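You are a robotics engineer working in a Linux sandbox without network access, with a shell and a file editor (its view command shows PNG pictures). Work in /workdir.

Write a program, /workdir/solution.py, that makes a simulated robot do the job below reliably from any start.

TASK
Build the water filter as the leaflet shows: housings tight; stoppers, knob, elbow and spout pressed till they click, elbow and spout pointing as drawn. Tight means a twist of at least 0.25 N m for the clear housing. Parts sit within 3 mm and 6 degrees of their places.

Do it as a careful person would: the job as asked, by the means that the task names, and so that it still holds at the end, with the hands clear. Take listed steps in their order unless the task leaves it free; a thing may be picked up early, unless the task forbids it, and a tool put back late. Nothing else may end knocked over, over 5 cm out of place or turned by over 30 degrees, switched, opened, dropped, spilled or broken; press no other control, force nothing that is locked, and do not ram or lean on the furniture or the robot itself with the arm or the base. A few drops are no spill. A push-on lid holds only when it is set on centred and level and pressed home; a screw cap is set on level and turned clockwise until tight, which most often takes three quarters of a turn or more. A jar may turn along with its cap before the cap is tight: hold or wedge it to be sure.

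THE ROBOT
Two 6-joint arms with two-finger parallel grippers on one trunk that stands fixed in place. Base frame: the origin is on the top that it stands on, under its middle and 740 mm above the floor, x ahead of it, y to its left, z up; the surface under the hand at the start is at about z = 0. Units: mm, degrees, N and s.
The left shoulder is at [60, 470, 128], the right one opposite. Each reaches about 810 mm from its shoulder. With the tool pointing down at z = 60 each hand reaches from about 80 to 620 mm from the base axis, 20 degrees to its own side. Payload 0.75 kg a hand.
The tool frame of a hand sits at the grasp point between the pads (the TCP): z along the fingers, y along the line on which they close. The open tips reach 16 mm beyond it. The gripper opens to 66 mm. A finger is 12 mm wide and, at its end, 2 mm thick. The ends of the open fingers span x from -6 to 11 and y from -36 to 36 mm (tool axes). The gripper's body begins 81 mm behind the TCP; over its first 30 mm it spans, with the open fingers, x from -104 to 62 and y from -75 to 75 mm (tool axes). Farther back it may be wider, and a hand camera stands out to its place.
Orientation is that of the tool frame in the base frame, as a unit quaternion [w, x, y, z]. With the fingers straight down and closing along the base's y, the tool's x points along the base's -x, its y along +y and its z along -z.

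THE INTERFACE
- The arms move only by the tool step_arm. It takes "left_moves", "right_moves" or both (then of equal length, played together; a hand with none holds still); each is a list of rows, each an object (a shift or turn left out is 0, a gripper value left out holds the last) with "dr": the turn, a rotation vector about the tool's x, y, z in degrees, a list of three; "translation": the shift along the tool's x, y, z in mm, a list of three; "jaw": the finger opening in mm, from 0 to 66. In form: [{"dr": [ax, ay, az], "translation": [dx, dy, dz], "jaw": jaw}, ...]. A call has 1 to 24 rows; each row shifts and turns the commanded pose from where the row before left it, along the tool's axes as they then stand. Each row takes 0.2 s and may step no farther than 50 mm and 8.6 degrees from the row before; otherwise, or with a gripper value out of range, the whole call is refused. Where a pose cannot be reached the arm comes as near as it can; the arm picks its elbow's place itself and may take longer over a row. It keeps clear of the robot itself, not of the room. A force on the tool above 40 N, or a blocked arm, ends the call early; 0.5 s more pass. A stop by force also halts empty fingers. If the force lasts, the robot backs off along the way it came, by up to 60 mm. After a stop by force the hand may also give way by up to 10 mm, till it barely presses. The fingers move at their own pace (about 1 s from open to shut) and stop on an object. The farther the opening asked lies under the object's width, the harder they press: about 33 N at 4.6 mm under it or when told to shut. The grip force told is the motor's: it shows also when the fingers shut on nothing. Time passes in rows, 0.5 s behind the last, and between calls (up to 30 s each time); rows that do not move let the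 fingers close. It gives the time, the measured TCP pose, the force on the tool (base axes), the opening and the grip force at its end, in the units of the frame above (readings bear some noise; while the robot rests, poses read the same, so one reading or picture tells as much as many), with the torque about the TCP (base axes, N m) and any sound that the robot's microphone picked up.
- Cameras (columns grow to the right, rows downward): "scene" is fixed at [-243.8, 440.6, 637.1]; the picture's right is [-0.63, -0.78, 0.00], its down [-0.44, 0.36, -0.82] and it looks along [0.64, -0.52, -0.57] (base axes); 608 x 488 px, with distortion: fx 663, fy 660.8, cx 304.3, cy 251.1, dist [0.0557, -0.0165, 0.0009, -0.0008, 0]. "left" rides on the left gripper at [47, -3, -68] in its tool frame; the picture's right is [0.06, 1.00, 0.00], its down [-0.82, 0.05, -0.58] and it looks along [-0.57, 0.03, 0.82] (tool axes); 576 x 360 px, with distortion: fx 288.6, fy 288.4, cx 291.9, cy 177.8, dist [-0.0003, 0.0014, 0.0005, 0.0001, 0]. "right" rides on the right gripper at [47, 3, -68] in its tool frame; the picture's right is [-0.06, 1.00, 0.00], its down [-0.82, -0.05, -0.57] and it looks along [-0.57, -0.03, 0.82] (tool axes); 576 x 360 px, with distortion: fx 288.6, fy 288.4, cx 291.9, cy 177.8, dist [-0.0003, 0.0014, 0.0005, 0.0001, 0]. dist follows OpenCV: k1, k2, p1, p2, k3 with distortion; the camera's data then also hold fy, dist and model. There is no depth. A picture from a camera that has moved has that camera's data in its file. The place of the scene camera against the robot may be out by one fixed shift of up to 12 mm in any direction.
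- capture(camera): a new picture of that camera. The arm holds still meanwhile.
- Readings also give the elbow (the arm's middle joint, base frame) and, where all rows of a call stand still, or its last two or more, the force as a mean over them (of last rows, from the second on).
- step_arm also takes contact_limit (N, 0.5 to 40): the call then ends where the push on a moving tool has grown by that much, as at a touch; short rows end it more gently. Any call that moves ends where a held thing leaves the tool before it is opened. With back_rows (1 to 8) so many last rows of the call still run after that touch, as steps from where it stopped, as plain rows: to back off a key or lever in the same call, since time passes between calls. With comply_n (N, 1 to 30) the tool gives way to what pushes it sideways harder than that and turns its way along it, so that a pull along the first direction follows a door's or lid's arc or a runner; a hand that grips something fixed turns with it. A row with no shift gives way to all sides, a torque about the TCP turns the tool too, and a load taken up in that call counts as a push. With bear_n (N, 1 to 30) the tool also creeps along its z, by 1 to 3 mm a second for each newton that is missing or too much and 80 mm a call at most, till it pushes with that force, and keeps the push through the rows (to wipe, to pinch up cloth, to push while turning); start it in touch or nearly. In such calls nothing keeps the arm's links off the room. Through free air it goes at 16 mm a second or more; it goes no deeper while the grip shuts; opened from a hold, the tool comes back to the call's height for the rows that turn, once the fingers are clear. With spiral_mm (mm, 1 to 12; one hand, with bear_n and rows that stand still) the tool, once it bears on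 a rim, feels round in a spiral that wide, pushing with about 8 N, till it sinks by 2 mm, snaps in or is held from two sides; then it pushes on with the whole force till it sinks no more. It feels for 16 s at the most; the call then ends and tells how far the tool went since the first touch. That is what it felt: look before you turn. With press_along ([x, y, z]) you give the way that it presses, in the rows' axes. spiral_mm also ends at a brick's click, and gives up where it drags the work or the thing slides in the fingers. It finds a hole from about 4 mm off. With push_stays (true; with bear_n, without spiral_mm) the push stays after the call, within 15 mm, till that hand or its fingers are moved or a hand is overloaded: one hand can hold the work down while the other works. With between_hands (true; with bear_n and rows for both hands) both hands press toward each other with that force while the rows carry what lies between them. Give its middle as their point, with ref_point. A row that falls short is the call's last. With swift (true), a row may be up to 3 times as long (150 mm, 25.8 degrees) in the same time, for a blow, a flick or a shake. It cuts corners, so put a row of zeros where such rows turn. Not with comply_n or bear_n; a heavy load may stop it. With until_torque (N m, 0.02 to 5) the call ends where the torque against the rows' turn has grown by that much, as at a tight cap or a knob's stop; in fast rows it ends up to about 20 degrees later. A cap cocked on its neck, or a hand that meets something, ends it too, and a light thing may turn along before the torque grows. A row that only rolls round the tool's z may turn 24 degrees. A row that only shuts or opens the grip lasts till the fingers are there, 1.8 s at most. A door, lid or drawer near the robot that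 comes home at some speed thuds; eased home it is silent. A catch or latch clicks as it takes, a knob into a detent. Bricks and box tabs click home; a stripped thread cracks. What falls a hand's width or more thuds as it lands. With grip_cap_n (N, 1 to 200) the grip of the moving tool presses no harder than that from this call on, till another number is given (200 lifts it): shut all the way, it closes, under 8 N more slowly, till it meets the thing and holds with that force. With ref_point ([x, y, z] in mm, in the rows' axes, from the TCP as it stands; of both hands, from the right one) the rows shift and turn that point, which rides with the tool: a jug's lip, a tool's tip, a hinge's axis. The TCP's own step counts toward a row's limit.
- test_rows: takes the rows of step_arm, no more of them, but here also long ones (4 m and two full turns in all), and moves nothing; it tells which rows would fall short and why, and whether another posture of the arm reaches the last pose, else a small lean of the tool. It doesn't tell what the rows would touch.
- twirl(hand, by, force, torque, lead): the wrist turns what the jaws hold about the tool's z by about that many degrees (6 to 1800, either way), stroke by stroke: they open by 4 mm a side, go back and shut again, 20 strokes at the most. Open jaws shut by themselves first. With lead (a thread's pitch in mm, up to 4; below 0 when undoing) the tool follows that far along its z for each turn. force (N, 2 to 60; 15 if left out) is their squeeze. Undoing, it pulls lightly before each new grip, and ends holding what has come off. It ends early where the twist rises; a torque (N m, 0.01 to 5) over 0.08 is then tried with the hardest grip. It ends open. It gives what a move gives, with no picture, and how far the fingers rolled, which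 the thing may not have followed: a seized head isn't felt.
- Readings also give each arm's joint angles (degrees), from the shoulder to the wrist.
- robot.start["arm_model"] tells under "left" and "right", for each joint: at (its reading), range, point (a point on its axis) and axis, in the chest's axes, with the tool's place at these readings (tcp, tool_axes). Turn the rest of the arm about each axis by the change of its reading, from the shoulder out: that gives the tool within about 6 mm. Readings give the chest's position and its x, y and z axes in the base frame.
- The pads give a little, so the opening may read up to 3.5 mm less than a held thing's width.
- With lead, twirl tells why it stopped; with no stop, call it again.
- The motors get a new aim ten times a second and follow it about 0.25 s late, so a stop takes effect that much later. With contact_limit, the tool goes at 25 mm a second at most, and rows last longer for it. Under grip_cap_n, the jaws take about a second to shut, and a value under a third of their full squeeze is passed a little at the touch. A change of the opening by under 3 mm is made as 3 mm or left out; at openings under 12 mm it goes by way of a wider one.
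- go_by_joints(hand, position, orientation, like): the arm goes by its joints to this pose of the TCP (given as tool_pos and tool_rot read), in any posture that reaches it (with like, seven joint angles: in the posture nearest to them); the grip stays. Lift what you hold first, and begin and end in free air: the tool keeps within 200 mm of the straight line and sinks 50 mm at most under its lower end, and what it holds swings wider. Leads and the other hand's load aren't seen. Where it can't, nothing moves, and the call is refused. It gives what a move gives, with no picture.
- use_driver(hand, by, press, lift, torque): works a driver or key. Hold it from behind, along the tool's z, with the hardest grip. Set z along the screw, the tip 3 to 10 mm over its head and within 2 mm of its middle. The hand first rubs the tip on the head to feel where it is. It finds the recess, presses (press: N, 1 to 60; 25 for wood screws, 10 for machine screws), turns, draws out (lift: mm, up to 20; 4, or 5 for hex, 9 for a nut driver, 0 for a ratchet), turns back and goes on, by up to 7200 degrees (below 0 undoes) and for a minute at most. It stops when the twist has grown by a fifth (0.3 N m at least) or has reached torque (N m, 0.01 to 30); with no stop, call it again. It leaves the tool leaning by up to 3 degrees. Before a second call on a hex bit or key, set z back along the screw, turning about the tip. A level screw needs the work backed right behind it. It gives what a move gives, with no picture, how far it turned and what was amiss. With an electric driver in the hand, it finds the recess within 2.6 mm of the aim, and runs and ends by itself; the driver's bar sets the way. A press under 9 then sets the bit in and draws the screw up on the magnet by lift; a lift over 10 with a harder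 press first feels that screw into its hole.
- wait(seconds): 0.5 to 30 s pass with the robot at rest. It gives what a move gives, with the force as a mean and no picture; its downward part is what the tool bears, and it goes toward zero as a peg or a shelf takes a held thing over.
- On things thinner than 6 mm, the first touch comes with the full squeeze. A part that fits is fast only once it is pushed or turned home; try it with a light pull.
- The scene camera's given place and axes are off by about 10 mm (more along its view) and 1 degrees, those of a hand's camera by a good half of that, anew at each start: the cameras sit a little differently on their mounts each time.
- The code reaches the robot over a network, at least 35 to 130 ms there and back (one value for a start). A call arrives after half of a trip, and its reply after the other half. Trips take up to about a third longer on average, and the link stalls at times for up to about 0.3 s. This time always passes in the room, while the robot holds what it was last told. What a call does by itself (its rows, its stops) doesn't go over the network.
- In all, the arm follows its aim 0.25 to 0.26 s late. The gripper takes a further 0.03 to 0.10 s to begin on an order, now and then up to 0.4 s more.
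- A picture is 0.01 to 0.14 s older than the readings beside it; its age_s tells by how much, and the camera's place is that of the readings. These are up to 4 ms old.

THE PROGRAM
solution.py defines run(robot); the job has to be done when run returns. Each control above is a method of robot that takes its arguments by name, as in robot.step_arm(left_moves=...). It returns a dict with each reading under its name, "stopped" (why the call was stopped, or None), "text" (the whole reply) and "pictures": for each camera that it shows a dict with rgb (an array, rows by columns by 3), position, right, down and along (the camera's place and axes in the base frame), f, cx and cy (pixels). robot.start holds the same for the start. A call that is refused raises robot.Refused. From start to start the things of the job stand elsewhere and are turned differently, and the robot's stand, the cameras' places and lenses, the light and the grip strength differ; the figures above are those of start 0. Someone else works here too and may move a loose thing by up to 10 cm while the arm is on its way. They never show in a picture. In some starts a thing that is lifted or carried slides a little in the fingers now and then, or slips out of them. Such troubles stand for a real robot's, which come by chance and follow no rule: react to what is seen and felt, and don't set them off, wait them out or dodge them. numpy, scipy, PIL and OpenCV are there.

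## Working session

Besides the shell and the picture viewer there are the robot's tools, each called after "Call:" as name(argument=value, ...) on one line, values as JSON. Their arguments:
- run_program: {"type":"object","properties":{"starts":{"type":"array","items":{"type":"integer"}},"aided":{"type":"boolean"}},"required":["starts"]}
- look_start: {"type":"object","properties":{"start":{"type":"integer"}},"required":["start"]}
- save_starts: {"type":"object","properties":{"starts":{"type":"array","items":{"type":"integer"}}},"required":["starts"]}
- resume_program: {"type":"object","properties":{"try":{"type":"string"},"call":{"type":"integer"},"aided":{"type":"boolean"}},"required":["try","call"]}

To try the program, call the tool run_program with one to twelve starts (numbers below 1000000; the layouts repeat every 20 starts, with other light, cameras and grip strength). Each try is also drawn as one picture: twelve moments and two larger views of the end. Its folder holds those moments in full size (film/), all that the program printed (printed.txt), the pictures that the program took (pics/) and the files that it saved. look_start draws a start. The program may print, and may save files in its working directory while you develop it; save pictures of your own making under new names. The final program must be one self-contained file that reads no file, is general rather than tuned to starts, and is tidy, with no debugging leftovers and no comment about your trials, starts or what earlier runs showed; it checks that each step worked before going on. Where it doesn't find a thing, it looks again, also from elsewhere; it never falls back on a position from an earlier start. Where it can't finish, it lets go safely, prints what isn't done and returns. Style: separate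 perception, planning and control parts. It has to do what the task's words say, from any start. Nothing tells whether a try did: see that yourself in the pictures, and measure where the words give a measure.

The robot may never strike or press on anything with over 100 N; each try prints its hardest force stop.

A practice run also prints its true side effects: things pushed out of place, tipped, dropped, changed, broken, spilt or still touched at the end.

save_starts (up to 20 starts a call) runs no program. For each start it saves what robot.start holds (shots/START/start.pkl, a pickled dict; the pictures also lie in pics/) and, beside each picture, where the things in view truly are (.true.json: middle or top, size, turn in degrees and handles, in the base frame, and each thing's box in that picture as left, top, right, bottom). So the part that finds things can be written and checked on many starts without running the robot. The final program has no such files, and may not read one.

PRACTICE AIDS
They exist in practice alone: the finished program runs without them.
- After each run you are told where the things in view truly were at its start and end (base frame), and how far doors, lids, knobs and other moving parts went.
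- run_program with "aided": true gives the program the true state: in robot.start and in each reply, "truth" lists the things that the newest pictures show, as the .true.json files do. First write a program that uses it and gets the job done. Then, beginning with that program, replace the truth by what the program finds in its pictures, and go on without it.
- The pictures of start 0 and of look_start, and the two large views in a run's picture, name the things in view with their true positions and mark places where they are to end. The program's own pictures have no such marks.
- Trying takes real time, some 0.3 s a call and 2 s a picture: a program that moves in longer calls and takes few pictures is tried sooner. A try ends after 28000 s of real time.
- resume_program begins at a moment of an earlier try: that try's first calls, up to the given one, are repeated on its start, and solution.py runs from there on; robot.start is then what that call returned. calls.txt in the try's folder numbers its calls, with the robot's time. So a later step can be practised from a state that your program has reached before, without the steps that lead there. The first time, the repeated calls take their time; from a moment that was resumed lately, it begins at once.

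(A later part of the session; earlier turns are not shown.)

```bash
cd /workdir && cat src/o_job.py && cat src/m_scout.py
```

```text
# =============================================================================
# The job: the leaflet's steps in their order, each checked before the next.
# =============================================================================

SETBACKS = 6
MOST_MOVES = 14
POINTING_TOLERANCES = (2.0, 2.5, 3.0, 4.0)
FULL_THREAD = 360 * THREAD_LENGTH / THREAD_PITCH
IN_ITS_SEAT, IN_ITS_SOCKET, ON_ITS_NECK = (2.6, 2.6, 5, 6), (6, 2.6, 7, 12), (9, 14, 10, 180)


def is_within(limits, thing, seat):
    """Whether a part is off a seat by less than these limits: sideways, upward, in tilt and in yaw."""
    miss = to_vector(inverse(seat) @ nearest_twin(thing.kind, thing.pose, seat))
    height = miss[2] - thing.kind.clicks
    return np.less([length(miss[:2]), max(height, -height / 2), length(miss[3:5]), abs(miss[5])], limits).all()


class Job:
    def __init__(self, robot):
        self.rig = Rig(robot)
        self.world = self.rig.world
        self.planner = Planner(self.world, self.rig.models)
        self.handler, self.scout = Handler(self.rig, self.planner), Scout(self.rig)
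        self.open_steps = [list(step) for step in STEPS]

    def build(self):
        for step in self.open_steps:
            passes = len(step) + 1
            while step:
                try:
                    self._mount(*step[0])
                    del step[0]
                except Failure as failure:
                    passes -= 1
                    if not passes:
                        raise GiveUp(str(failure)) from failure
                    step.append(step.pop(0))

    def _seat(self, kind, on_base):
        pose = self.world.base.pose @ on_base
        under = [thing for thing in self.world.all(*CARTRIDGES)
                 if kind is STOPPER and length((thing.pose - pose)[:2, 3]) < 10]
        return Place(pose @ kind.slant, [self.world.base] + under)

    def _mount(self, kind, on_base):
        """Brings a part of this kind to its seat and makes it fast, getting over setbacks on the way."""
        setbacks = 0
        for _ in range(MOST_MOVES):
            try:
                if self._advance(kind, on_base):
                    return
            except Failure as failure:
                self._recover(failure)
                setbacks += 3 if isinstance(failure, NoWay) else 1
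                if setbacks >= SETBACKS:
                    raise
        raise Failure(f"the {kind.name} does not get to its seat")

    def _advance(self, kind, on_base):
        """Makes one move, and tells whether the seat is filled after it."""
        for thing in self.world.loose(BASE, kind):
            if not thing.sure and not self.scout.examine(thing):
                raise Lost(thing)
        for tray in self.world.all(RACKS[kind][0]) if kind in RACKS else []:
            if not tray.sure:
                self.scout.examine(tray)
        thing = self._bring(kind, on_base)
        if thing is None:
            return False
        thing.mounted = True
        try:
            if kind is HOUSING:
                self._tighten(thing, on_base)
            elif kind.clicks:
                self._click(thing, on_base)
        except Failure:
            thing.mounted = thing.sure = self.world.base.sure = False
            raise
        return True

    def _bring(self, kind, on_base):
        """Moves a part to the seat or nearer to it. It gives the part that is in the seat, if any."""
        limits = ON_ITS_NECK if kind is HOUSING else IN_ITS_SOCKET if kind.clicks else IN_ITS_SEAT
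        things, seat = self.world.loose(kind), self._seat(kind, on_base)
        for thing in list(things):
            if thing.clicked or is_within(limits, thing, self.world.base.pose @ on_base):
                return thing
            if any(is_within(limits, thing, other) for other in self.world.seats(kind)) and len(things) > 1:
                things.remove(thing)
        move = self.planner.next_move(things, seat)
        final = move.place is seat
        try:
            self.handler.put(self.handler.take(move), move, press=final and kind.clicks)
        except Failure as failure:
            if not isinstance(failure, Lost):
                self.planner.shun(move)
            raise
        return move.thing if final and (move.thing.clicked or self._sits(move.thing, on_base)) else None

    def _sits(self, thing, on_base):
        """Whether the part is in its seat. In doubt it takes a closer look."""
        limits = IN_ITS_SOCKET if thing.kind.clicks else IN_ITS_SEAT
        if thing.sure and is_within(limits, thing, self.world.base.pose @ on_base):
            return True
        return is_within(limits, thing, self._inspect(thing, on_base))

    def _inspect(self, thing, on_base):
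        """Looks at a part in its seat from three sides, and gives the seat's pose."""
        if not self.scout.examine(thing, [self.world.base.pose @ on_base]):
            raise Lost(thing)
        return self.world.base.pose @ on_base

    def _click(self, thing, on_base):
        """Presses a part until it has clicked. It can't be turned after that, so it is made to point right first."""
        for tolerance in POINTING_TOLERANCES:
            if thing.clicked:
                break
            if thing.kind.symmetry and askew(thing, self._inspect(thing, on_base)) > tolerance:
                self.handler.steer(thing, self.world.base.pose @ on_base)
            else:
                self.handler.press_home(thing)
        if not thing.clicked:
            raise Failure(f"the {thing.kind.name} does not click")
        if thing.kind.symmetry and askew(thing, self._inspect(thing, on_base)) > 6:
            print(f"The {thing.kind.name} has clicked, but does not point as drawn.")

    def _tighten(self, thing, on_base):
        """Screws a housing down. One that binds too soon or never is unscrewed, to be set on anew."""
        turned = self.handler.screw(thing, self._seat(HOUSING, on_base), 1.6 * FULL_THREAD)
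        if turned is not None:
            thing.sure = turned > 0.85 * FULL_THREAD
            if not thing.sure and not self.scout.examine(self.world.base):
                raise Lost(self.world.base)
            if self._sits(thing, shift(z=-THREAD_LENGTH) @ on_base):
                return
        self.handler.screw(thing, self._seat(HOUSING, on_base), -(turned or FULL_THREAD) - 90)
        raise Failure("the housing does not run down its thread")

    def _recover(self, failure):
        """Finds what is lost and empties the hands. The trays are loose and may have been pushed."""
        for tray in self.world.all(*TRAYS):
            tray.sure = False
        for _ in range(4):
            try:
                if isinstance(failure, Lost):
                    failure.thing.sure = False
                    self.scout.search(failure.thing)
                return self._empty_hands()
            except Failure as another:
                failure = another
        raise GiveUp(str(failure))

    def _empty_hands(self):
        for arm in self.rig.arms.values():
            if arm.held and not arm.held.clicked:
                with contextlib.suppress(NoWay, Stopped):
                    self.handler.put(self.rig.use(arm.side), self.planner.set_aside(arm.held, arm.hold, arm.side))
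            if arm.held:
                self.handler.let_go(arm)

    def stand_clear(self):
        for arm in 2 * list(self.rig.arms.values()):
            with contextlib.suppress(Failure):
                self._empty_hands()
                self.rig.park(arm)


def run(robot):
    job = Job(robot)
    try:
        Survey(job.rig).run()
        job.build()
    except (GiveUp, Failure, robot.Refused) as reason:
        left = ", ".join(kind.name for step in job.open_steps for kind, _ in step)
        print(f"Stopped: {reason}. Not mounted: {left}.")
    finally:
        job.stand_clear()


# =============================================================================
# Control, part two: looking round the table.
# =============================================================================

TABLE_MIDDLE = np.array([330.0, -80.0, 30.0])
BASE_LOOKS = [(310, 40, 0, 60), (300, 20, 20, -80), (300, 10, -20, 120), (300, 10, 0, -140), (300, 50, 10, -20)]
TRAY_LOOKS = [(340, 0, 20, 100), (340, 0, -20, -100), (330, 30, 0, 0)]
CONTENTS = {LEFT_TRAY: [*CARTRIDGES, RING, STOPPER], RIGHT_TRAY: [HOUSING, CATCHER, KNOB, SPOUT, ELBOW]}
SMALL_PARTS = [STOPPER, ELBOW]
SEARCH_DISTANCE, SEARCH_RADIUS = 330.0, 200.0


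def regions_round(point):
    """Middles of regions that cover the table, from this point outward."""
    middles = grid_of((130, 330, 530), range(-620, 621, 248), [20])
    return [np.r_[point[:2], 20.0], *middles[np.argsort(length(middles - point))]]


class Survey:
    """The first look round: it finds the base, the trays and the parts, and calibrates the arms on them."""

    def __init__(self, rig):
        self.rig, self.world = rig, rig.world
        self.calibration = Calibration(rig.models)
        self.views = []

    def run(self):
        for side, kind, sense in (("left", LEFT_TRAY, 1), ("right", RIGHT_TRAY, -1)):
            self._circle(side, BASE, TABLE_MIDDLE, BASE_LOOKS)
            first = len(self.views)
            tray = self._circle(side, kind, TABLE_MIDDLE + (35, 320 * sense, 0), TRAY_LOOKS)
            for part in CONTENTS[kind]:
                self._gather(part, self.views[first:], tray.middle, 210)
        for tray in self.world.all(*TRAYS):
            self._complete(tray)
        self._sight_all()
        for tray in self.world.all(*TRAYS):
            self._orient(tray)
        self.world.mark_explored()

    def _orient(self, tray):
        """A tray looks much the same turned round. The parts on its racks tell which way it stands."""
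        def miss(pose):
            return min(length(apply(pose, racks) - thing.pose[:3, 3]).min() for kind, (owner, racks) in RACKS.items()
                       if owner is tray.kind for thing in self.world.all(kind))

        tray.pose = min(tray.pose, tray.pose @ turn(z=180), key=miss)

    def _complete(self, tray):
        """Looks farther and farther from a tray for the parts that were not seen on it."""
        for centre in regions_round(tray.middle + 60 * unit(TABLE_MIDDLE - tray.middle)):
            missing = [kind for kind in CONTENTS[tray.kind] if len(self.world.all(kind)) < PARTS.count(kind)]
            if not missing:
                return
            views = self.rig.views_of(centre, SEARCH_DISTANCE)
            self.views += views
            for kind in missing:
                self._gather(kind, views, centre, SEARCH_RADIUS)
        raise Failure(f"a {missing[0].name} is not on the table")

    def _look(self, side, target, wish):
        view = self.rig.look_at(side, target, wish)
        self.views.append(view)
        if self.calibration.finger_sightings(view.model) < 5:
            self._sight_fingers(view)
        return view

    def _circle(self, side, kind, region, wishes):
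        """Finds the base or a tray from high up, then looks at it from all sides."""
        known = self.world.all(kind)
        for number, offset in enumerate([(0, 0, 0), (0, 130, 0), (0, -130, 0), (-100, 0, 0), (80, 0, 0)]):
            target = (known[0].middle if known else region) + offset
            view = self._look(side, target, (450, 15, 0, 40 * number))
            fits = Finder(self.world, kind, [view], *known).find(
                target, 220, doubt=functools.partial(self.calibration.camera_doubt, view))
            if fits and self.calibration.finger_sightings(view.model):
                break
        else:
            raise Failure(f"the {kind.name} or the {side} hand's fingers are not in sight")
        thing = known[0] if known else self._enter(kind, self.world.at_rest(kind, fits[0].pose))
        self.calibration.add_sighting(view, thing, fits[0], 0.2)
        self._solve()
        for wish in wishes:
            view = self._look(side, thing.middle + 20 * UP, wish)
            for other in self.world.all(BASE, kind):
                self._sight(view, other, wide=True)
                self._solve()
        return thing

    def _enter(self, kind, pose):
        """Adds a thing. Those that stand on a floor tell the calibration what is level."""
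        rest = self.world.at_rest(kind, pose)
        thing = self.world.add(kind, pose)
        if is_upright(rest) and is_upright(pose) and abs(rest[2, 3] - pose[2, 3]) < 9:
            self.calibration.add_thing(thing, rest, spread_of(kind, rest, 50, 1.0 if kind in TRAYS else 0.3, 0.03, 15))
        else:
            self.calibration.add_thing(thing, pose, spread_of(kind, pose, 10, 5, 4, 6))
        return thing

    def _gather(self, kind, views, centre, radius):
        """Finds as many parts of this kind as are still missing."""
        missing = PARTS.count(kind) - len(self.world.all(kind))
        finder = Finder(self.world, kind, views)
        for fit in finder.find(centre, radius, missing, LIKELY if kind in SMALL_PARTS else FOUND) if missing else []:
            thing = self._enter(kind, fit.pose)
            thing.sure = kind not in SMALL_PARTS or (quality(kind, fit) > SURE and is_upright(fit.pose))
            for view in views:
                self._sight(view, thing)
            self._solve()

    def _sight_fingers(self, view):
        fit = FingerFitter(view).find(self.calibration.doubt(view, None))
        if fit:
            self.calibration.add_sighting(view, None, fit)
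            self._solve()

    def _sight(self, view, thing, wide=False):
        fitter = Fitter([view], thing.kind.solids, self.world.blockers(thing))
        if wide:
            fit = fitter.fit(thing.pose, 2 * self.calibration.doubt(view, thing))
        else:
            fit = fitter.fit(thing.pose, spread_of(thing.kind, thing.pose, 1.5, 1.0, 0.7, 2), 0)
        if fit.score > FOUND * thing.kind.clarity and fit.count >= (20 if thing.kind.pinches else 80):
            self.calibration.add_sighting(view, thing, fit, 0.15 if thing.kind in (*TRAYS, HOUSING, ELBOW) else 1.0)

    def _sight_all(self):
        """Measures everything anew, now that it is known what hides what."""
        self.calibration.forget_things()
        for view in self.views:
            for thing in self.calibration.homes:
                if thing.sure and length(thing.middle - view.pose[:3, 3]) < 560:
                    self._sight(view, thing)
        self._solve()

    def _solve(self):
        self.calibration.solve()
        for view in self.views:
            view.refresh()


class Scout:
    """Looks for things that have been moved or have fallen."""

    def __init__(self, rig):
        self.rig, self.world = rig, rig.world

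    def examine(self, thing, seats=()):
        """Takes a close look at where a thing should be, and tells whether it is there.

        For a thing that should be in a seat, the base is measured in the same pictures.
        """
        base, size = self.world.base, length(thing.kind.bounds.high - thing.kind.bounds.low)
        views = self.rig.views_of(thing.middle, 140 + 0.5 * size)
        fits = Finder(self.world, thing.kind, views, thing).find(thing.middle, 30, hints=[thing.pose, *seats])
        thing.sure = bool(fits)
        if fits:
            self.world.move(thing, fits[0].pose)
        for seat in seats:
            fit = track_socket(Fitter(views, BASE.solids, self.world.blockers(base)), base.pose, seat)
            if quality(BASE, fit) > FOUND:
                self.world.move(base, fit.pose)
        return thing.sure

    def search(self, thing):
        """Finds a lost thing: first near its last place, twice, as it may still be on the move, then all over."""
        last, regions = thing.pose, regions_round(thing.middle)
        for centre in regions[:1] + regions:
            views = self.rig.views_of(centre, SEARCH_DISTANCE)
            self._review(views, thing)
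            finder = Finder(self.world, thing.kind, views, thing)
            for fit in finder.find(centre, SEARCH_RADIUS, 2, LIKELY, [last, *self.world.seats(thing.kind)]):
                self.world.move(thing, fit.pose)
                if self.examine(thing):
                    return
            self.world.move(thing, last)
        raise GiveUp(f"the {thing.kind.name} is lost")

    def _review(self, views, sought):
        """Follows up the other things in these views that have been pushed aside."""
        for thing in self.world.loose(BASE, *TRAYS, *PARTS):
            finder = Finder(self.world, thing.kind, views, thing)
            fit = finder.fitter.fit(thing.pose, spread_of(thing.kind, thing.pose, 0.5, 0.3, 0.2, 0.3), 0)
            if thing is not sought and fit.count > 50 and quality(thing.kind, fit) < LIKELY:
                for fit in finder.find(thing.middle, 110, hints=[thing.pose]):
                    self.world.move(thing, fit.pose)
                    thing.sure = thing.kind not in SMALL_PARTS
```

```bash
cd /workdir && cat src/c_parts.py src/g_finder.py src/h_world.py
```

```text
# =============================================================================
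# The kit: the shape of each part about its own foot, and where it belongs.
# =============================================================================

def post(x, y, low, high, radius, shows="abs", **options):
    return Cylinder((x, y, low), (x, y, high), radius, shows, **options)


def ridge(start, end, low, high, radius, shows="s"):
    """A low wall with a rounded top, along x or y."""
    return [Box((*np.subtract(start, radius), low), (*np.add(end, radius), high - radius), "", hides=False),
            Cylinder((*start, high - radius), (*end, high - radius), radius, shows, hides=False)]


def fence(middle, half, low, high, radius, corner=0.0, shows="s"):
    (x0, y0), (x1, y1) = np.subtract(middle, half), np.add(middle, half)
    sides = [((x0 + corner, y), (x1 - corner, y)) for y in (y0, y1)]
    sides += [((x, y0 + corner), (x, y1 - corner)) for x in (x0, x1)]
    return [solid for start, end in sides for solid in ridge(start, end, low, high, radius, shows)]


def on_axis(*heights):
    return [(0, 0, z) for z in heights]


class Pinch:
    """A way to take a part between the pads, told in a frame on the part.

    The pads meet the frame's z axis, depth beyond the TCP, and reach down to the height tip. They
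    close along its y turned by one of the yaws, and the hand may lean about that line. Where they
    don't grip, they close only to the width. Where they steer, a pad on a flat face keeps the part from rolling.
    """

    def __init__(self, width, tip, depth, frame=np.eye(4), yaws=(0,), leans=range(-90, 91, 10), cost=0.0,
                 play=6.0, grips=True, presses=True, steers=False):
        self.width, self.tip, self.depth, self.frame = width, tip, depth, frame
        self.yaws, self.leans, self.cost, self.opening = yaws, leans, cost, width + 2 * play
        self.grips, self.presses, self.steers = grips, presses, steers


class Kind:
    """A sort of thing. Turned about its z by a multiple of symmetry it is the same (0: by any angle).

    Rests are its poses on a level floor and perches those on a rack or neck. Marks are the points where it shows
    each colour, and clarity is the share of its edges that a picture shows. It is held with the force grip and
    let go at the height drop, or in the pose slant to its seat where the hand needs that to pass the housings.
    """

    def __init__(self, name, solids, symmetry=0, pinches=(), rests=(), perches=(), marks=None, clarity=0.8,
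                 clicks=False, grip=200.0, drop=0.0, slant=np.eye(4)):
        self.name, self.solids, self.symmetry = name, solids, symmetry
        self.pinches, self.clicks, self.grip, self.drop, self.slant = pinches, clicks, grip, drop, slant
        self.rests, self.perches = list(rests), list(perches)
        self.marks, self.clarity = marks or {"any": on_axis(0)}, clarity
        self.skin = np.vstack([solid.skin() for solid in solids])
        self.bounds = Box(self.skin.min(0) - 5, self.skin.max(0) + 5)
        self.twins = np.array([turn(z=angle) for angle in range(0, 360, symmetry or 15)])


TRAY_TOP = 4.0
TRAY_HALF = np.array([138.5, 128.5])
BASE_HALF = np.array([150.0, 75.0])
DECK = 32.0
NECK_TOP = 48.0
NECKS = [(-95.0, 35.0), (0.0, 35.0), (95.0, 35.0)]
INLET, VALVE, FRAME, OUTLET = [(x, -44.0) for x in (-118.0, -52.0, 30.0, 118.0)]
RING_RACKS = [(-82.0, y, 10.8) for y in (-84.0, 0.0, 84.0)]
ELBOW_RACK, SPOUT_RACK = (-5.0, 70.0, 5.0), (12.0, -91.0, 7.0)

STANDING = np.eye(4)
TRAY_SOLIDS = [Box((-140, -130, -9), (140, 130, 2), "", hides=False)] + fence((0, 0), TRAY_HALF, 0, 11.5, 1.6, 8)
SPOUT_LINE = ([(0.0, 0.0, z) for z in np.arange(44.0, 104.0, 3.0)]
              + [(44 - 44 * np.cos(a), 0.0, 104 + 44 * np.sin(a)) for a in np.linspace(0, np.pi, 47)]
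              + [(88.0, 0.0, 101.0), (88.0, 0.0, 98.0)])

BASE = Kind(
    "base", [Box((*-BASE_HALF, 2), (*BASE_HALF, DECK), "tu", soft=3.0)]
    + [post(*neck, DECK, NECK_TOP, 21, soft=1.9) for neck in NECKS]
    + [post(*neck, NECK_TOP, 65, 5, "bs", soft=2.5) for neck in NECKS]
    + [post(*INLET, DECK, 44.5, 11, "absB", bore=5), post(*VALVE, DECK, 36.3, 12.1),
       post(*VALVE, 36.3, 47, 3.5, ""), post(*OUTLET, DECK, 50.5, 13, "bB", bore=6.6)]
    + fence(FRAME, (38.2, 26.2), DECK, 38, 1.8, shows=""), 360, rests=[STANDING])
LEFT_TRAY = Kind(
    "left tray", TRAY_SOLIDS + [solid for x, y, z in RING_RACKS for side in (-12, 12)
                                for solid in ridge((x - 30, y + side), (x + 30, y + side), 2, z, 2)],
    360, rests=[STANDING], clarity=0.62)
RIGHT_TRAY = Kind(
    "right tray", TRAY_SOLIDS + [post(*ELBOW_RACK[:2], TRAY_TOP, 18, 11, "absB", bore=5),
                                 post(*SPOUT_RACK[:2], TRAY_TOP, 22, 12, "abs")],
    360, rests=[STANDING], clarity=0.62)
RING = Kind(
    "ring", [post(0, 0, 0.4, 4.6, 26, "absAB", bore=21.5, is_open=True)],
    pinches=[Pinch(52, 0.3, 13, leans=(-10, 0, 10), cost=1.0), Pinch(52, -2.5, 12, leans=range(-50, 51, 10))],
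    rests=[STANDING], perches=[shift(z=NECK_TOP - DECK)],
    marks={"blue": [apply(turn(z=angle), (23.7, 0, 2.5)) for angle in range(0, 360, 45)]}, grip=16.0, drop=7.0)
CARTRIDGES = [Kind(
    colour + " cartridge", [post(0, 0, 0, 5, 16.9, "as"), post(0, 0, 5, 89.4, 16.3, "absB", bore=6.5)],
    pinches=[Pinch(33, 52, 8)], rests=[STANDING, shift(z=16.6) @ turn(y=90)],
    marks={colour: on_axis(15, 30, 45, 60)}, clarity=clarity)
    for colour, clarity in (("white", 0.64), ("black", 0.72), ("orange", 0.75))]
STOPPER = Kind(
    "stopper", [post(0, 0, 0, 8, 4.8, "as"), post(0, 0, 8, 17.9, 11.9, "abs", soft=1.0)],
    pinches=[Pinch(23.5, 10.5, 12),
             Pinch(23.5, 1, 12, shift(z=17.9) @ turn(y=180), leans=range(-60, 61, 10), cost=1.0, presses=False)],
    rests=[STANDING, shift(z=11.9) @ turn(y=90), shift(z=3.2) @ turn(y=44), shift(z=17.9) @ turn(y=180)],
    marks={"green": grid_of((-5, 5), (-5, 5), [13])}, clicks=True)
HOUSING = Kind(
    "housing", [post(0, 0, 0, 14, 25.9, "as"), post(0, 0, 14, 116.5, 24.2, "as"),
                post(0, 0, 116.5, 120.3, 25.7), post(0, 0, 120.3, 136, 17.8)],
    pinches=[Pinch(50.5, 92, 8, play=5.0)], rests=[STANDING, shift(z=25.8) @ turn(y=90)],
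    marks={"white": grid_of((-8, 8), (-8, 8), [130])}, clarity=0.58)
CATCHER = Kind(
    "drip catcher", [Box((-35.2, -23.2, 0), (35.2, 23.2, 20.2), soft=2.0),
                     Lines([((x, -13, 20.3), (x, 13, 20.3)) for x in (-21.1, -14.05, 0, 14.05, 21.1)])], 180,
    pinches=[Pinch(46, 9, 10, shift(x), leans=range(-50, 51, 10), cost=abs(x) / 20) for x in (0, -10, 8, -20, 15)],
    rests=[STANDING], marks={"grey": grid_of((-24, 0, 24), (-12, 12), [10])}, clarity=0.68,
    slant=shift(z=3) @ turn(x=8))
KNOB = Kind(
    "knob", [post(0, 0, 0, 17.6, 14.7, glossy=True)],
    pinches=[Pinch(29.5, 4, 10)], rests=[STANDING, shift(z=14.8) @ turn(y=90)],
    marks={"grey": grid_of((-6, 6), (-6, 6), [9])}, clicks=True)
ELBOW = Kind(
    "elbow", [post(0, 0, 0, 13, 4.5, "as"), post(0, 0, 13, 36, 9, soft=1.5),
              Cylinder((0, 0, 26.5), (22, 0, 26.5), 7.5, "bs"), Cylinder((22, 0, 26.5), (26, 0, 26.5), 6.3)], 360,
    pinches=[Pinch(18, 18, 9, yaws=(0, 180), leans=range(-50, 51, 5)),
             Pinch(35, 21, 11.5, shift(8.5), (90, 270), cost=0.3, play=4.5, steers=True),
             Pinch(18, 28, 13, yaws=(-15, 15, 165, 195), leans=range(-50, 51, 5), cost=1.5),
             Pinch(15, 21, 10, shift(17), (0, 180), range(-20, 21, 5), cost=1.5, presses=False)]
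    + [Pinch(width, -5, 10, shift(x, 0, z) @ turn(x=side), (0, 180), (-20, 0, 20), cost=0.5, play=4.5, presses=False)
       for width, x, z in ((15, 20, 26.5), (36, 0, 18)) for side in (-90, 90)],
    rests=[shift(z=9) @ turn(x=90), shift(z=9) @ turn(x=-90)], perches=[shift(z=1)],
    marks={"blue": [(24.5, 0, 26.5)], "white": on_axis(17, 24, 31) + [(12, 0, 26.5)]}, clarity=0.6, clicks=True)
SPOUT = Kind(
    "spout", [post(0, 0, 0, 17, 6, "as"), post(0, 0, 17, 42.3, 10), Pipe(SPOUT_LINE, 4.5),
              post(88, 0, 87, 97, 5.5, "s")], 360,
    pinches=[Pinch(9, tip, 9, yaws=yaws, leans=range(0, 71, 10), cost=cost + poor_sight, presses=not cost)
             for tip, cost in ((46, 0.0), (64, 4.0))
             for yaws, poor_sight in ((range(-110, 111, 10), 0.0), (range(120, 241, 20), 1.5))]
    + [Pinch(20, 24, 9, yaws=range(0, 360, 30), cost=4.0, presses=False)],
    rests=[shift(z=8) @ turn(x=92), shift(z=8) @ turn(x=-92)], perches=[shift(z=1)],
    marks={"any": SPOUT_LINE[::12]}, clarity=0.56, clicks=True)
ARCH_PINCHES = [Pinch(9, -8, 8, shift(44, 0, 104) @ turn(y=30) @ shift(z=44) @ turn(x=side), (0, 180),
                      range(-70, 71, 10), cost=abs(side) / 30, play=10.0, presses=False) for side in range(-40, 41, 20)]

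# The leaflet, step by step: kinds of parts and their seats in the frame of the base.
STEPS = [[(RING, shift(*neck, DECK)) for neck in NECKS],
         [(kind, shift(*neck, 48.7)) for kind, neck in zip(CARTRIDGES, NECKS)],
         [(STOPPER, shift(*neck, 131.3)) for neck in NECKS],
         [(HOUSING, shift(*neck, 46.0)) for neck in NECKS],
         [(CATCHER, shift(*FRAME, DECK)), (KNOB, shift(*VALVE, 37.6)), (ELBOW, shift(*INLET, 32.5) @ turn(z=180))],
         [(SPOUT, shift(*OUTLET, 34.3) @ turn(z=180))]]
PARTS = [kind for step in STEPS for kind, _ in step]
THREAD_PITCH, THREAD_LENGTH = 3.0, 9.3
TRAYS = [LEFT_TRAY, RIGHT_TRAY]
RACKS = {RING: (LEFT_TRAY, RING_RACKS), ELBOW: (RIGHT_TRAY, [ELBOW_RACK]), SPOUT: (RIGHT_TRAY, [SPOUT_RACK])}
SPARE_RACKS = {ELBOW: (BASE, [(*OUTLET, 37.0)]), SPOUT: (BASE, [(*OUTLET, 38.0)])}


# =============================================================================
# Perception, part three: finding things whose places are not known.
# =============================================================================

LIKELY, FOUND, SURE = 0.5, 0.66, 0.85
MISLEADING = {SPOUT: (5, 6, 6, 6), CATCHER: (9, 0.5, 0.5, 1)}


class Finder:
    """Searches some views for things of one kind. The thing that is sought, if known, hides nothing."""

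    def __init__(self, world, kind, views, sought=None):
        self.world, self.kind, self.views, self.sought = world, kind, views, sought
        self.fitter = Fitter(views, kind.solids, world.blockers(sought))

    def find(self, centre, radius, count=1, least=FOUND, hints=(), doubt=None):
        """The best fits near a point or a hinted pose. Doubt tells for a pose how far the cameras may be off."""
        fits = [self.settled(self._polished(track(self.fitter, self.kind, hint, 2.0))) for hint in hints]
        for view in self.views:
            for guess in self._guesses(view, centre, radius, count + 2):
                if not any(quality(self.kind, fit) > FOUND and apart(self.kind, guess, fit.pose) < 4 for fit in fits):
                    fit = self._try(guess, view, doubt(guess) if doubt else 0.0)
                    fits.append(self.settled(fit) if quality(self.kind, fit) > LIKELY and not doubt else fit)
        chosen = []
        for fit in sorted(fits, key=self._rank, reverse=True):
            middles = np.array([Thing(self.kind, other.pose).middle for other in [fit] + chosen])
            if self.merit(fit) > least and (length(middles[1:] - middles[0]) > 17).all():
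                chosen.append(fit)
        return chosen[:count]

    def merit(self, fit):
        """The fit's score, less where it has few edges, the wrong colour or no room; none for a known thing."""
        known = [thing for thing in self.world.all(self.kind) if thing is not self.sought]
        if any(apart(self.kind, fit.pose, thing.pose) < 7 for thing in known):
            return 0.0
        colour = min(self.fitter.colour_share(name, apply(fit.pose, marks)) for name, marks in self.kind.marks.items())
        return quality(self.kind, fit) * min(1.0, 0.4 + colour) - 0.05 * max(0.0, self._overlap(fit.pose) - 3)

    def _rank(self, fit):
        """Of fits with about the same merit, the upright one and the one that explains more edges come first."""
        return self.merit(fit) + 0.06 * is_upright(fit.pose) + 0.3 * np.log(1 + fit.score * fit.count)

    def settled(self, fit):
        """The fit with the thing resting flat, if the pictures bear that out about as well."""
        level = self.world.at_rest(self.kind, fit.pose)
        flat = self.fitter.fit(level, spread_of(self.kind, level, 1.5, 0.1, 0.1, 4), 1)
        return flat if flat.score > fit.score - 0.05 and apart(self.kind, flat.pose, fit.pose) < 4 else fit

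    def _overlap(self, pose):
        """How deep a part would lie in the table or in other things. In a seat, only its like are in the way."""
        if not self.kind.pinches:
            return 0.0
        points = apply(pose, self.kind.skin)
        seated = any(apart(self.kind, pose, seat) < 14 for seat in self.world.seats(self.kind))
        others = self.world.all(self.kind) if seated else self.world.all(TRUNK, BASE, *TRAYS, *PARTS)
        heights = points[:, 2] - np.minimum(self.world.floor(points), TRAY_TOP)
        return -np.min([heights] + [distance_to(thing.kind.solids, apply(inverse(thing.pose), points))
                                    for thing in others if thing is not self.sought])

    def _try(self, guess, view, doubt):
        sight = guess[:3, :3].T @ unit(Thing(self.kind, guess).middle - view.pose[:3, 3])
        covariance = spread_of(self.kind, guess, 2.5, 1.0, self._yaw_step / 2, self._yaw_step / 2) + doubt
        covariance[:3, :3] += 36 * np.outer(sight, sight)
        return self._polished(self.fitter.fit(guess, covariance, 2))

    def _polished(self, fit):
        """The spout's gleams and the catcher's slots make wrong poses fit. They are tried again while that helps."""
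        while self.kind in MISLEADING and quality(self.kind, fit) > 0.8 * LIKELY:
            again = self.fitter.fit(fit.pose, spread_of(self.kind, fit.pose, *MISLEADING[self.kind]))
            if quality(self.kind, again) < quality(self.kind, fit) + 0.04:
                break
            fit = again
        return fit

    @property
    def _yaw_step(self):
        return min(20.0, 1300 / length(self.kind.bounds.high - self.kind.bounds.low))

    def _guesses(self, view, centre, radius, count):
        """The resting poses whose outlines agree best with the edges of one view."""
        steps = np.arange(-radius, radius, 3.5 if self.kind.pinches else 6.0)
        spots = grid_of(steps, steps, [0])
        spots = spots[length(spots) < radius] + (*centre[:2], 0)
        if self.kind.pinches:
            spots[:, 2] = self.world.floor(spots)
        unclaimed, found = self._unclaimed(view), []
        masks = {colour: view.colours[colour] * unclaimed for colour in self.kind.marks}
        for rest in self.kind.rests + self.kind.perches:
            rest = shift(*Thing(self.kind, rest).middle * (-1, -1, 0)) @ rest
            sweep = self.kind.symmetry or (1 if abs(rest[2, 2]) > 0.99 else 360)
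            yaws = np.linspace(0, sweep, int(np.ceil(sweep / self._yaw_step)), endpoint=False)
            entries = [entry for yaw in yaws for entry in self._best_spots(view, masks, turn(z=yaw) @ rest, spots)]
            best = []
            for agreement, pose in sorted(entries, key=lambda entry: -entry[0])[:40]:
                if len(best) < count and all(apart(self.kind, pose, other) > 9 for _, other in best):
                    best.append((agreement, pose))
            found += best
        least = 0.55 * max((agreement for agreement, _ in found), default=0.0)
        return [pose for agreement, pose in found if agreement > least]

    def _unclaimed(self, view):
        """Where a part could show in the view: near edges, and not on the parts that are known."""
        mask = view.free.astype(np.float32)
        if self.kind.pinches:
            width = 7 if self.kind is SPOUT else 45
            mask *= cv2.dilate(length(view.edge_field(2.0, False)), np.ones((width, width))) > 0.2
            for thing in self.fitter.blockers:
                corners = apply(inverse(view.pose) @ thing.pose, thing.kind.skin)
                if thing.kind not in (BASE, SPOUT) and corners[:, 2].min() > 20:
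                    cv2.fillConvexPoly(mask, cv2.convexHull(view.project(corners).astype(np.int32)), 0)
        return mask

    def _best_spots(self, view, masks, attitude, spots):
        """For each patch of spots, the agreement and pose at the best one that shows the right colour."""
        for colour, marks in self.kind.marks.items():
            if len(spots):
                shown = sample(masks[colour], view.pixels(spots[:, None] + apply(attitude, marks)))
                spots = spots[shown.mean(1) > 0.45]
        size = 70 if self.kind.pinches else 120
        patches = np.round(spots[:, 0] / size) + 100 * np.round(spots[:, 1] / size)
        found = []
        for patch in np.unique(patches):
            here = spots[patches == patch]
            in_camera = inverse(view.pose) @ shift(*here.mean(0)) @ attitude
            bearing = unit(apply(attitude, inverse(in_camera)[:3, 3]) @ attitude[:3, :3])
            contour = Contour(view, *sparse_outline(self.kind, tuple(np.round(5 * bearing))), in_camera)
            moves = np.pad((here - here.mean(0)) @ attitude[:3, :3], ((0, 0), (0, 3)))
            agreement = contour.match(moves, 2.0 if self.kind.pinches else 4.0, False) / len(contour.pixels)
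            found.append((agreement.max(), shift(*here[agreement.argmax()]) @ attitude))
        return found


def quality(kind, fit):
    """About 1 for a right fit, and less the fewer edges bear it out."""
    return fit.score * fit.count / (fit.count + 12) / kind.clarity


def nearest_twin(kind, pose, other):
    """Of the poses that look the same as this one, the one that is turned least from the other."""
    between = inverse(pose) @ other
    angle = heading((between[0, 0] + between[1, 1], between[1, 0] - between[0, 1]))
    return pose @ turn(z=round(angle / kind.symmetry) * kind.symmetry if kind.symmetry else angle)


def apart(kind, pose, other):
    """How far a thing's surface lies apart in two poses."""
    return length(apply(nearest_twin(kind, pose, other), kind.skin) - apply(other, kind.skin)).mean()


def track(fitter, kind, pose, reach=1.0):
    """The fit of a part that should be close to a pose."""
    spreads = [(1.0, 0.5, 0.5, 2.0), reach * np.array([2.5, 1.5, 3.0, 6.0])]
    return fitter.fit_nearest(pose, [spread_of(kind, pose, *spread) for spread in spreads])


def track_socket(fitter, pose, seat):
    """The fit of a level thing that should be close to a pose, above all near the seat."""
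    spreads = [(0.7, 0.7, 0.4, 0.1, 0.1, 0.2), (2.5, 2.5, 0.5, 0.1, 0.1, 0.8), (7, 7, 0.5, 0.1, 0.1, 2.5)]
    return fitter.fit_nearest(pose, [spread_about(shift(*seat[:3, 3]), pose, spread) for spread in spreads])


def track_in_hand(view, roll):
    """The fit of the held part, which may have slid down or swung between the pads, or rolled by about this much."""
    thing, in_hand = view.load
    pose, pads = view.tool @ in_hand, view.tool @ shift(PAD_MIDDLE, 0, 8)
    firm = spread_about(pads, pose, [0.7, 0.3, 0.7, 0.5, 0.7, 0.5]) + np.diag([0, 0, 0, 0, 0, roll ** 2])
    slid = firm + spread_of(thing.kind, pose, 0, 6, 0, 0)
    swung = [slid + spread_about(pads, pose, [2.5, 0.3, 2.5, swing / 5, swing, swing / 5]) for swing in (7, 25)]
    fitter = Fitter([view], thing.kind.solids, in_hand=True)
    fits = [fitter.fit_nearest(pose, [firm, slid, *swung])]
    if quality(thing.kind, fits[0]) < 0.75:
        for guess in [pads @ turn(y=swing) @ inverse(pads) @ pose for swing in (-60, -40, -20, 20, 40, 60)]:
            fit = fitter.fit(guess, spread_about(pads, guess, [4, 0.3, 4, 2, 8, 2]), 2)
            fits += [fit] * (quality(thing.kind, fit) > 0.95 and fit.count > 80)
    return max(fits, key=lambda fit: quality(thing.kind, fit))


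def track_roll(fitter, kind, pose):
    """The fit of a part that should be at a pose, but may have rolled about its own axis."""
    guesses = [pose @ turn(z=roll) for roll in (0, -5, 5, -11, 11, -18, 18)]
    fits = [fitter.fit(guess, np.diag(np.square([0.8, 0.8, 2, 0.8, 0.8, 4])), 1) for guess in guesses]
    return max(fits, key=lambda fit: quality(kind, fit) + 0.03 * (fit is fits[0]))


def is_upright(pose):
    return pose[2, 2] > 0.997


@functools.cache
def sparse_outline(kind, bearing):
    """A few points of the outline that a kind of thing shows from afar in this direction."""
    eye = Thing(kind, np.eye(4)).middle + 350 * unit(bearing)
    return outline_of(kind.solids, eye, 2 + length(kind.bounds.high - kind.bounds.low) / 30)


def spread_of(kind, pose, sideways, upward, tilt, yaw):
    """The covariance of a pose that may be off by so much about the thing's middle."""
    return spread_about(shift(*Thing(kind, pose).middle), pose, [sideways, sideways, upward, tilt, tilt, yaw])


# =============================================================================
# Planning, part one: what stands where, and how near an arm comes to it.
# =============================================================================

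FINGER_TIP = 15.7
TABLE_GIVE = 2.0
FAR_ENOUGH = 30.0
LEAFLET = Kind("leaflet", [Box((0, -900, -80), (500, 900, 0))])
TRUNK = Kind("trunk", [post(0, 0, 0, 900, 65)] + [post(60, y, 0, 95, 125) for y in (-470, 470)])
PARKED_ARM = [Box((-130, -60, -60), (60, 60, 350)), Box((-130, -75, 235), (380, 75, 520))]
HAND_SOLIDS = [Box((-6, -9, -10), (12, 9, 16)), Box((-20, -24, -40), (18, 24, -10)),
               Box((-26, -38, -73), (26, 38, -40)), Box((-18, -75, -98), (18, 75, -73)),
               Box((18, -18, -98), (64, 18, -68)), Box((-108, -26, -136), (30, 26, -95))]
UNEXPLORED = Kind("unexplored space", [Box((100, -750, 0), (600, 600, 175))])


class Thing:
    """One part, tray or obstacle. It is mounted once it sits on the base, and sure while its pose is trusted."""

    def __init__(self, kind, pose):
        self.kind, self.pose = kind, pose
        self.mounted, self.clicked, self.sure = False, False, True

    @property
    def middle(self):
        return apply(self.pose, (self.kind.bounds.low + self.kind.bounds.high) / 2)


class World:
    """All things that have been found. Until the table is explored, the space over it counts as taken."""

    def __init__(self):
        self.things, self.still_arms = [Thing(TRUNK, np.eye(4))], []
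        self.unexplored = self.add(UNEXPLORED, np.eye(4))
        self.leaflet = self.add(LEAFLET, shift(450) @ turn(y=-58))

    def add(self, kind, pose):
        self.things.append(Thing(kind, pose))
        return self.things[-1]

    def all(self, *kinds):
        return [thing for thing in self.things if thing.kind in kinds]

    @property
    def base(self):
        return self.all(BASE)[0]

    def mark_explored(self):
        """Frees the space over the table. The leaflet leans against the wall right behind the trays."""
        self.things.remove(self.unexplored)
        self.leaflet.pose[0, 3] = np.mean([tray.pose[0, 3] for tray in self.all(*TRAYS)]) + TRAY_HALF[0] - 5

    def move(self, moved, pose):
        """Gives a thing a new pose. Trays and base stay level, and the base takes along what is mounted on it."""
        change = (pose if moved.kind.pinches else self.at_rest(moved.kind, pose)) @ inverse(moved.pose)
        for thing in self.things:
            if thing is moved or (thing.mounted and moved.kind is BASE):
                thing.pose = change @ thing.pose

    def floor(self, points):
        """The height of the table, tray or base under each point."""
        heights = np.zeros(np.shape(points)[:-1])
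        for thing in self.all(*TRAYS, BASE):
            half, top = (BASE_HALF, DECK) if thing.kind is BASE else (TRAY_HALF, TRAY_TOP)
            heights = np.where((np.abs(apply(inverse(thing.pose), points)[..., :2]) < half).all(-1), top, heights)
        return heights

    def at_rest(self, kind, pose):
        """The pose nearest to this one in which such a thing rests flat on a floor or rack."""
        rest = min(kind.rests, key=lambda rest: angle_between(rest[2, :3], pose[2, :3]))
        middle, up = Thing(kind, pose).middle, pose[:3, :3] @ rest[2, :3]
        level = shift(*middle) @ turn(*unit(np.cross(up, UP)) * angle_between(up, UP)) @ shift(*-middle) @ pose
        floors = [self.floor(middle) if kind.pinches else 0.0] + [RING_RACKS[0][2], NECK_TOP] * (kind is RING)
        level[2, 3] = rest[2, 3] + min(floors, key=lambda floor: abs(floor + rest[2, 3] - level[2, 3]))
        return level

    def sunk(self, kind, pose):
        """How deep a pose that is measured too low would put a part in its floor."""
        skin = apply(pose, kind.skin)
        return np.clip(self.floor(skin.mean(0)) - skin[:, 2].min(), 0, 5)

    def seats(self, kind):
        return [self.base.pose @ seat for step in STEPS for part, seat in step if part is kind]

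    def blockers(self, *skip):
        """The things that may hide others."""
        return [thing for thing in self.all(BASE, *PARTS) + self.still_arms if thing not in skip]

    def loose(self, *kinds):
        return [thing for thing in self.all(*kinds) if not thing.mounted]

    def gaps(self, balls, skip=None, floor=True):
        """The free space round each ball (x, y, z, radius), up to FAR_ENOUGH. It may leave out the floors."""
        points, radii = balls[..., :3].reshape(-1, 3), balls[..., 3].ravel()
        gaps = np.full(len(points), FAR_ENOUGH)
        if floor:
            gaps = np.minimum(gaps, points[:, 2] + TABLE_GIVE - radii)
        for thing in self.things + self.still_arms:
            if thing is skip:
                continue
            bounds = thing.kind.bounds
            top = apply(thing.pose, bounds.skin())[:, 2].max()
            near = np.flatnonzero(points[:, 2] - radii < top + gaps)
            local = apply(inverse(thing.pose), points[near])
            close = bounds.distance(local) - radii[near] < gaps[near]
            near, local = near[close], local[close]
            if len(near):
                solids = [solid for solid in thing.kind.solids if floor or solid is not TRAY_SOLIDS[0]]
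                gaps[near] = np.minimum(gaps[near], distance_to(solids, local) - radii[near])
        return gaps.reshape(balls.shape[:-1])

    def depth_of(self, thing, pose):
        """How far the thing has to rise from this pose to be free of all that is round it."""
        rises = np.arange(0.0, 160.0, 4.0)
        points = apply(pose, thing.kind.skin) + rises[:, None, None] * UP
        free = self.gaps(as_balls(points), thing).min(1) > 3.5
        return max(0.0, rises[free.argmax()] - 4.0)


def arm_as_thing(model, joints):
    """An arm that holds still, as a thing in the way and in the sight of the other one."""
    links = model.links(joints)
    line = [apply(inverse(links[5]), links[number][:3, 3]) for number in (1, 2, 4)] + [(0, 0, -136)]
    return Thing(Kind("arm", HAND_SOLIDS + [Cylinder(a, b, 55) for a, b in zip(line, line[1:])]), links[5])


def as_balls(points, radius=0.0):
    return np.concatenate([points, np.full(np.shape(points)[:-1] + (1,), radius)], -1)


def finger_balls():
    """Balls along the four long edges of a finger; y counts outward from the pad."""
    balls = []
    for back in (0.8, 5, 10, 16, 23, 31, 40, 50, 60):
        radius = 0.9 + 0.1 * back
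        balls += [(x, y, FINGER_TIP - back, radius)
                  for x in (-1.8 - 0.36 * back + radius, 8.3 + 0.2 * back - radius)
                  for y in (0.1 * back + radius, 2.0 + 0.44 * back - radius)]
    return np.array(balls + [(16, 20, -53, 13), (-16, 20, -53, 14), (8, 28, -66, 14), (-16, 30, -66, 16)])


FINGER_BALLS = finger_balls()
PALM_BALLS = np.array(
    [(x, y, -85.5, 13) for x in (-6, 6) for y in range(-63, 64, 14)]
    + [(*corner, 5) for corner in grid_of((-14, 14), (-71, 71), (-94, -77))]
    + [(51, y, -83, 17) for y in (-8, 8)] + [(x, y, -113, 23) for x in (-91, -72) for y in (-6, 6)]
    + [(28, 0, -98, 18), (-13, 0, -118, 36), (0, 0, -155, 40), (0, 0, -195, 42)], float)
LINK_BALLS = {1: np.array([(0, 0, 160, 45), (0, 0, 225, 45), (15, 0, 290, 50)], float),
              2: np.array([(0, 0, z, 45) for z in range(0, 300, 45)], float)}


def hand_balls(jaw):
    finger = FINGER_BALLS + (0, jaw / 2, 0, 0)
    return np.vstack([finger, finger * (1, -1, 1, 1), PALM_BALLS])


def carried(poses, balls):
    """These balls as each of many poses carries them."""
    points = balls[:, :3] @ np.swapaxes(poses[..., :3, :3], -1, -2) + poses[..., None, :3, 3]
    return np.concatenate([points, np.broadcast_to(balls[:, 3:], points.shape[:-1] + (1,))], -1)


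def arm_gaps(world, model, joints, hand, skip=None, floor=True):
    """The least free space round the whole arm for each row of joint angles, with the other arm parked."""
    links = model.links(joints)
    balls = np.concatenate([carried(links[number], balls) for number, balls in {**LINK_BALLS, 5: hand}.items()], -2)
    to_other_arm = distance_to(PARKED_ARM, balls[..., :3] - model.root[:3, 3] * (1, -1, 1)) - balls[..., 3]
    return np.minimum(world.gaps(balls, skip, floor), to_other_arm).min(-1)
```

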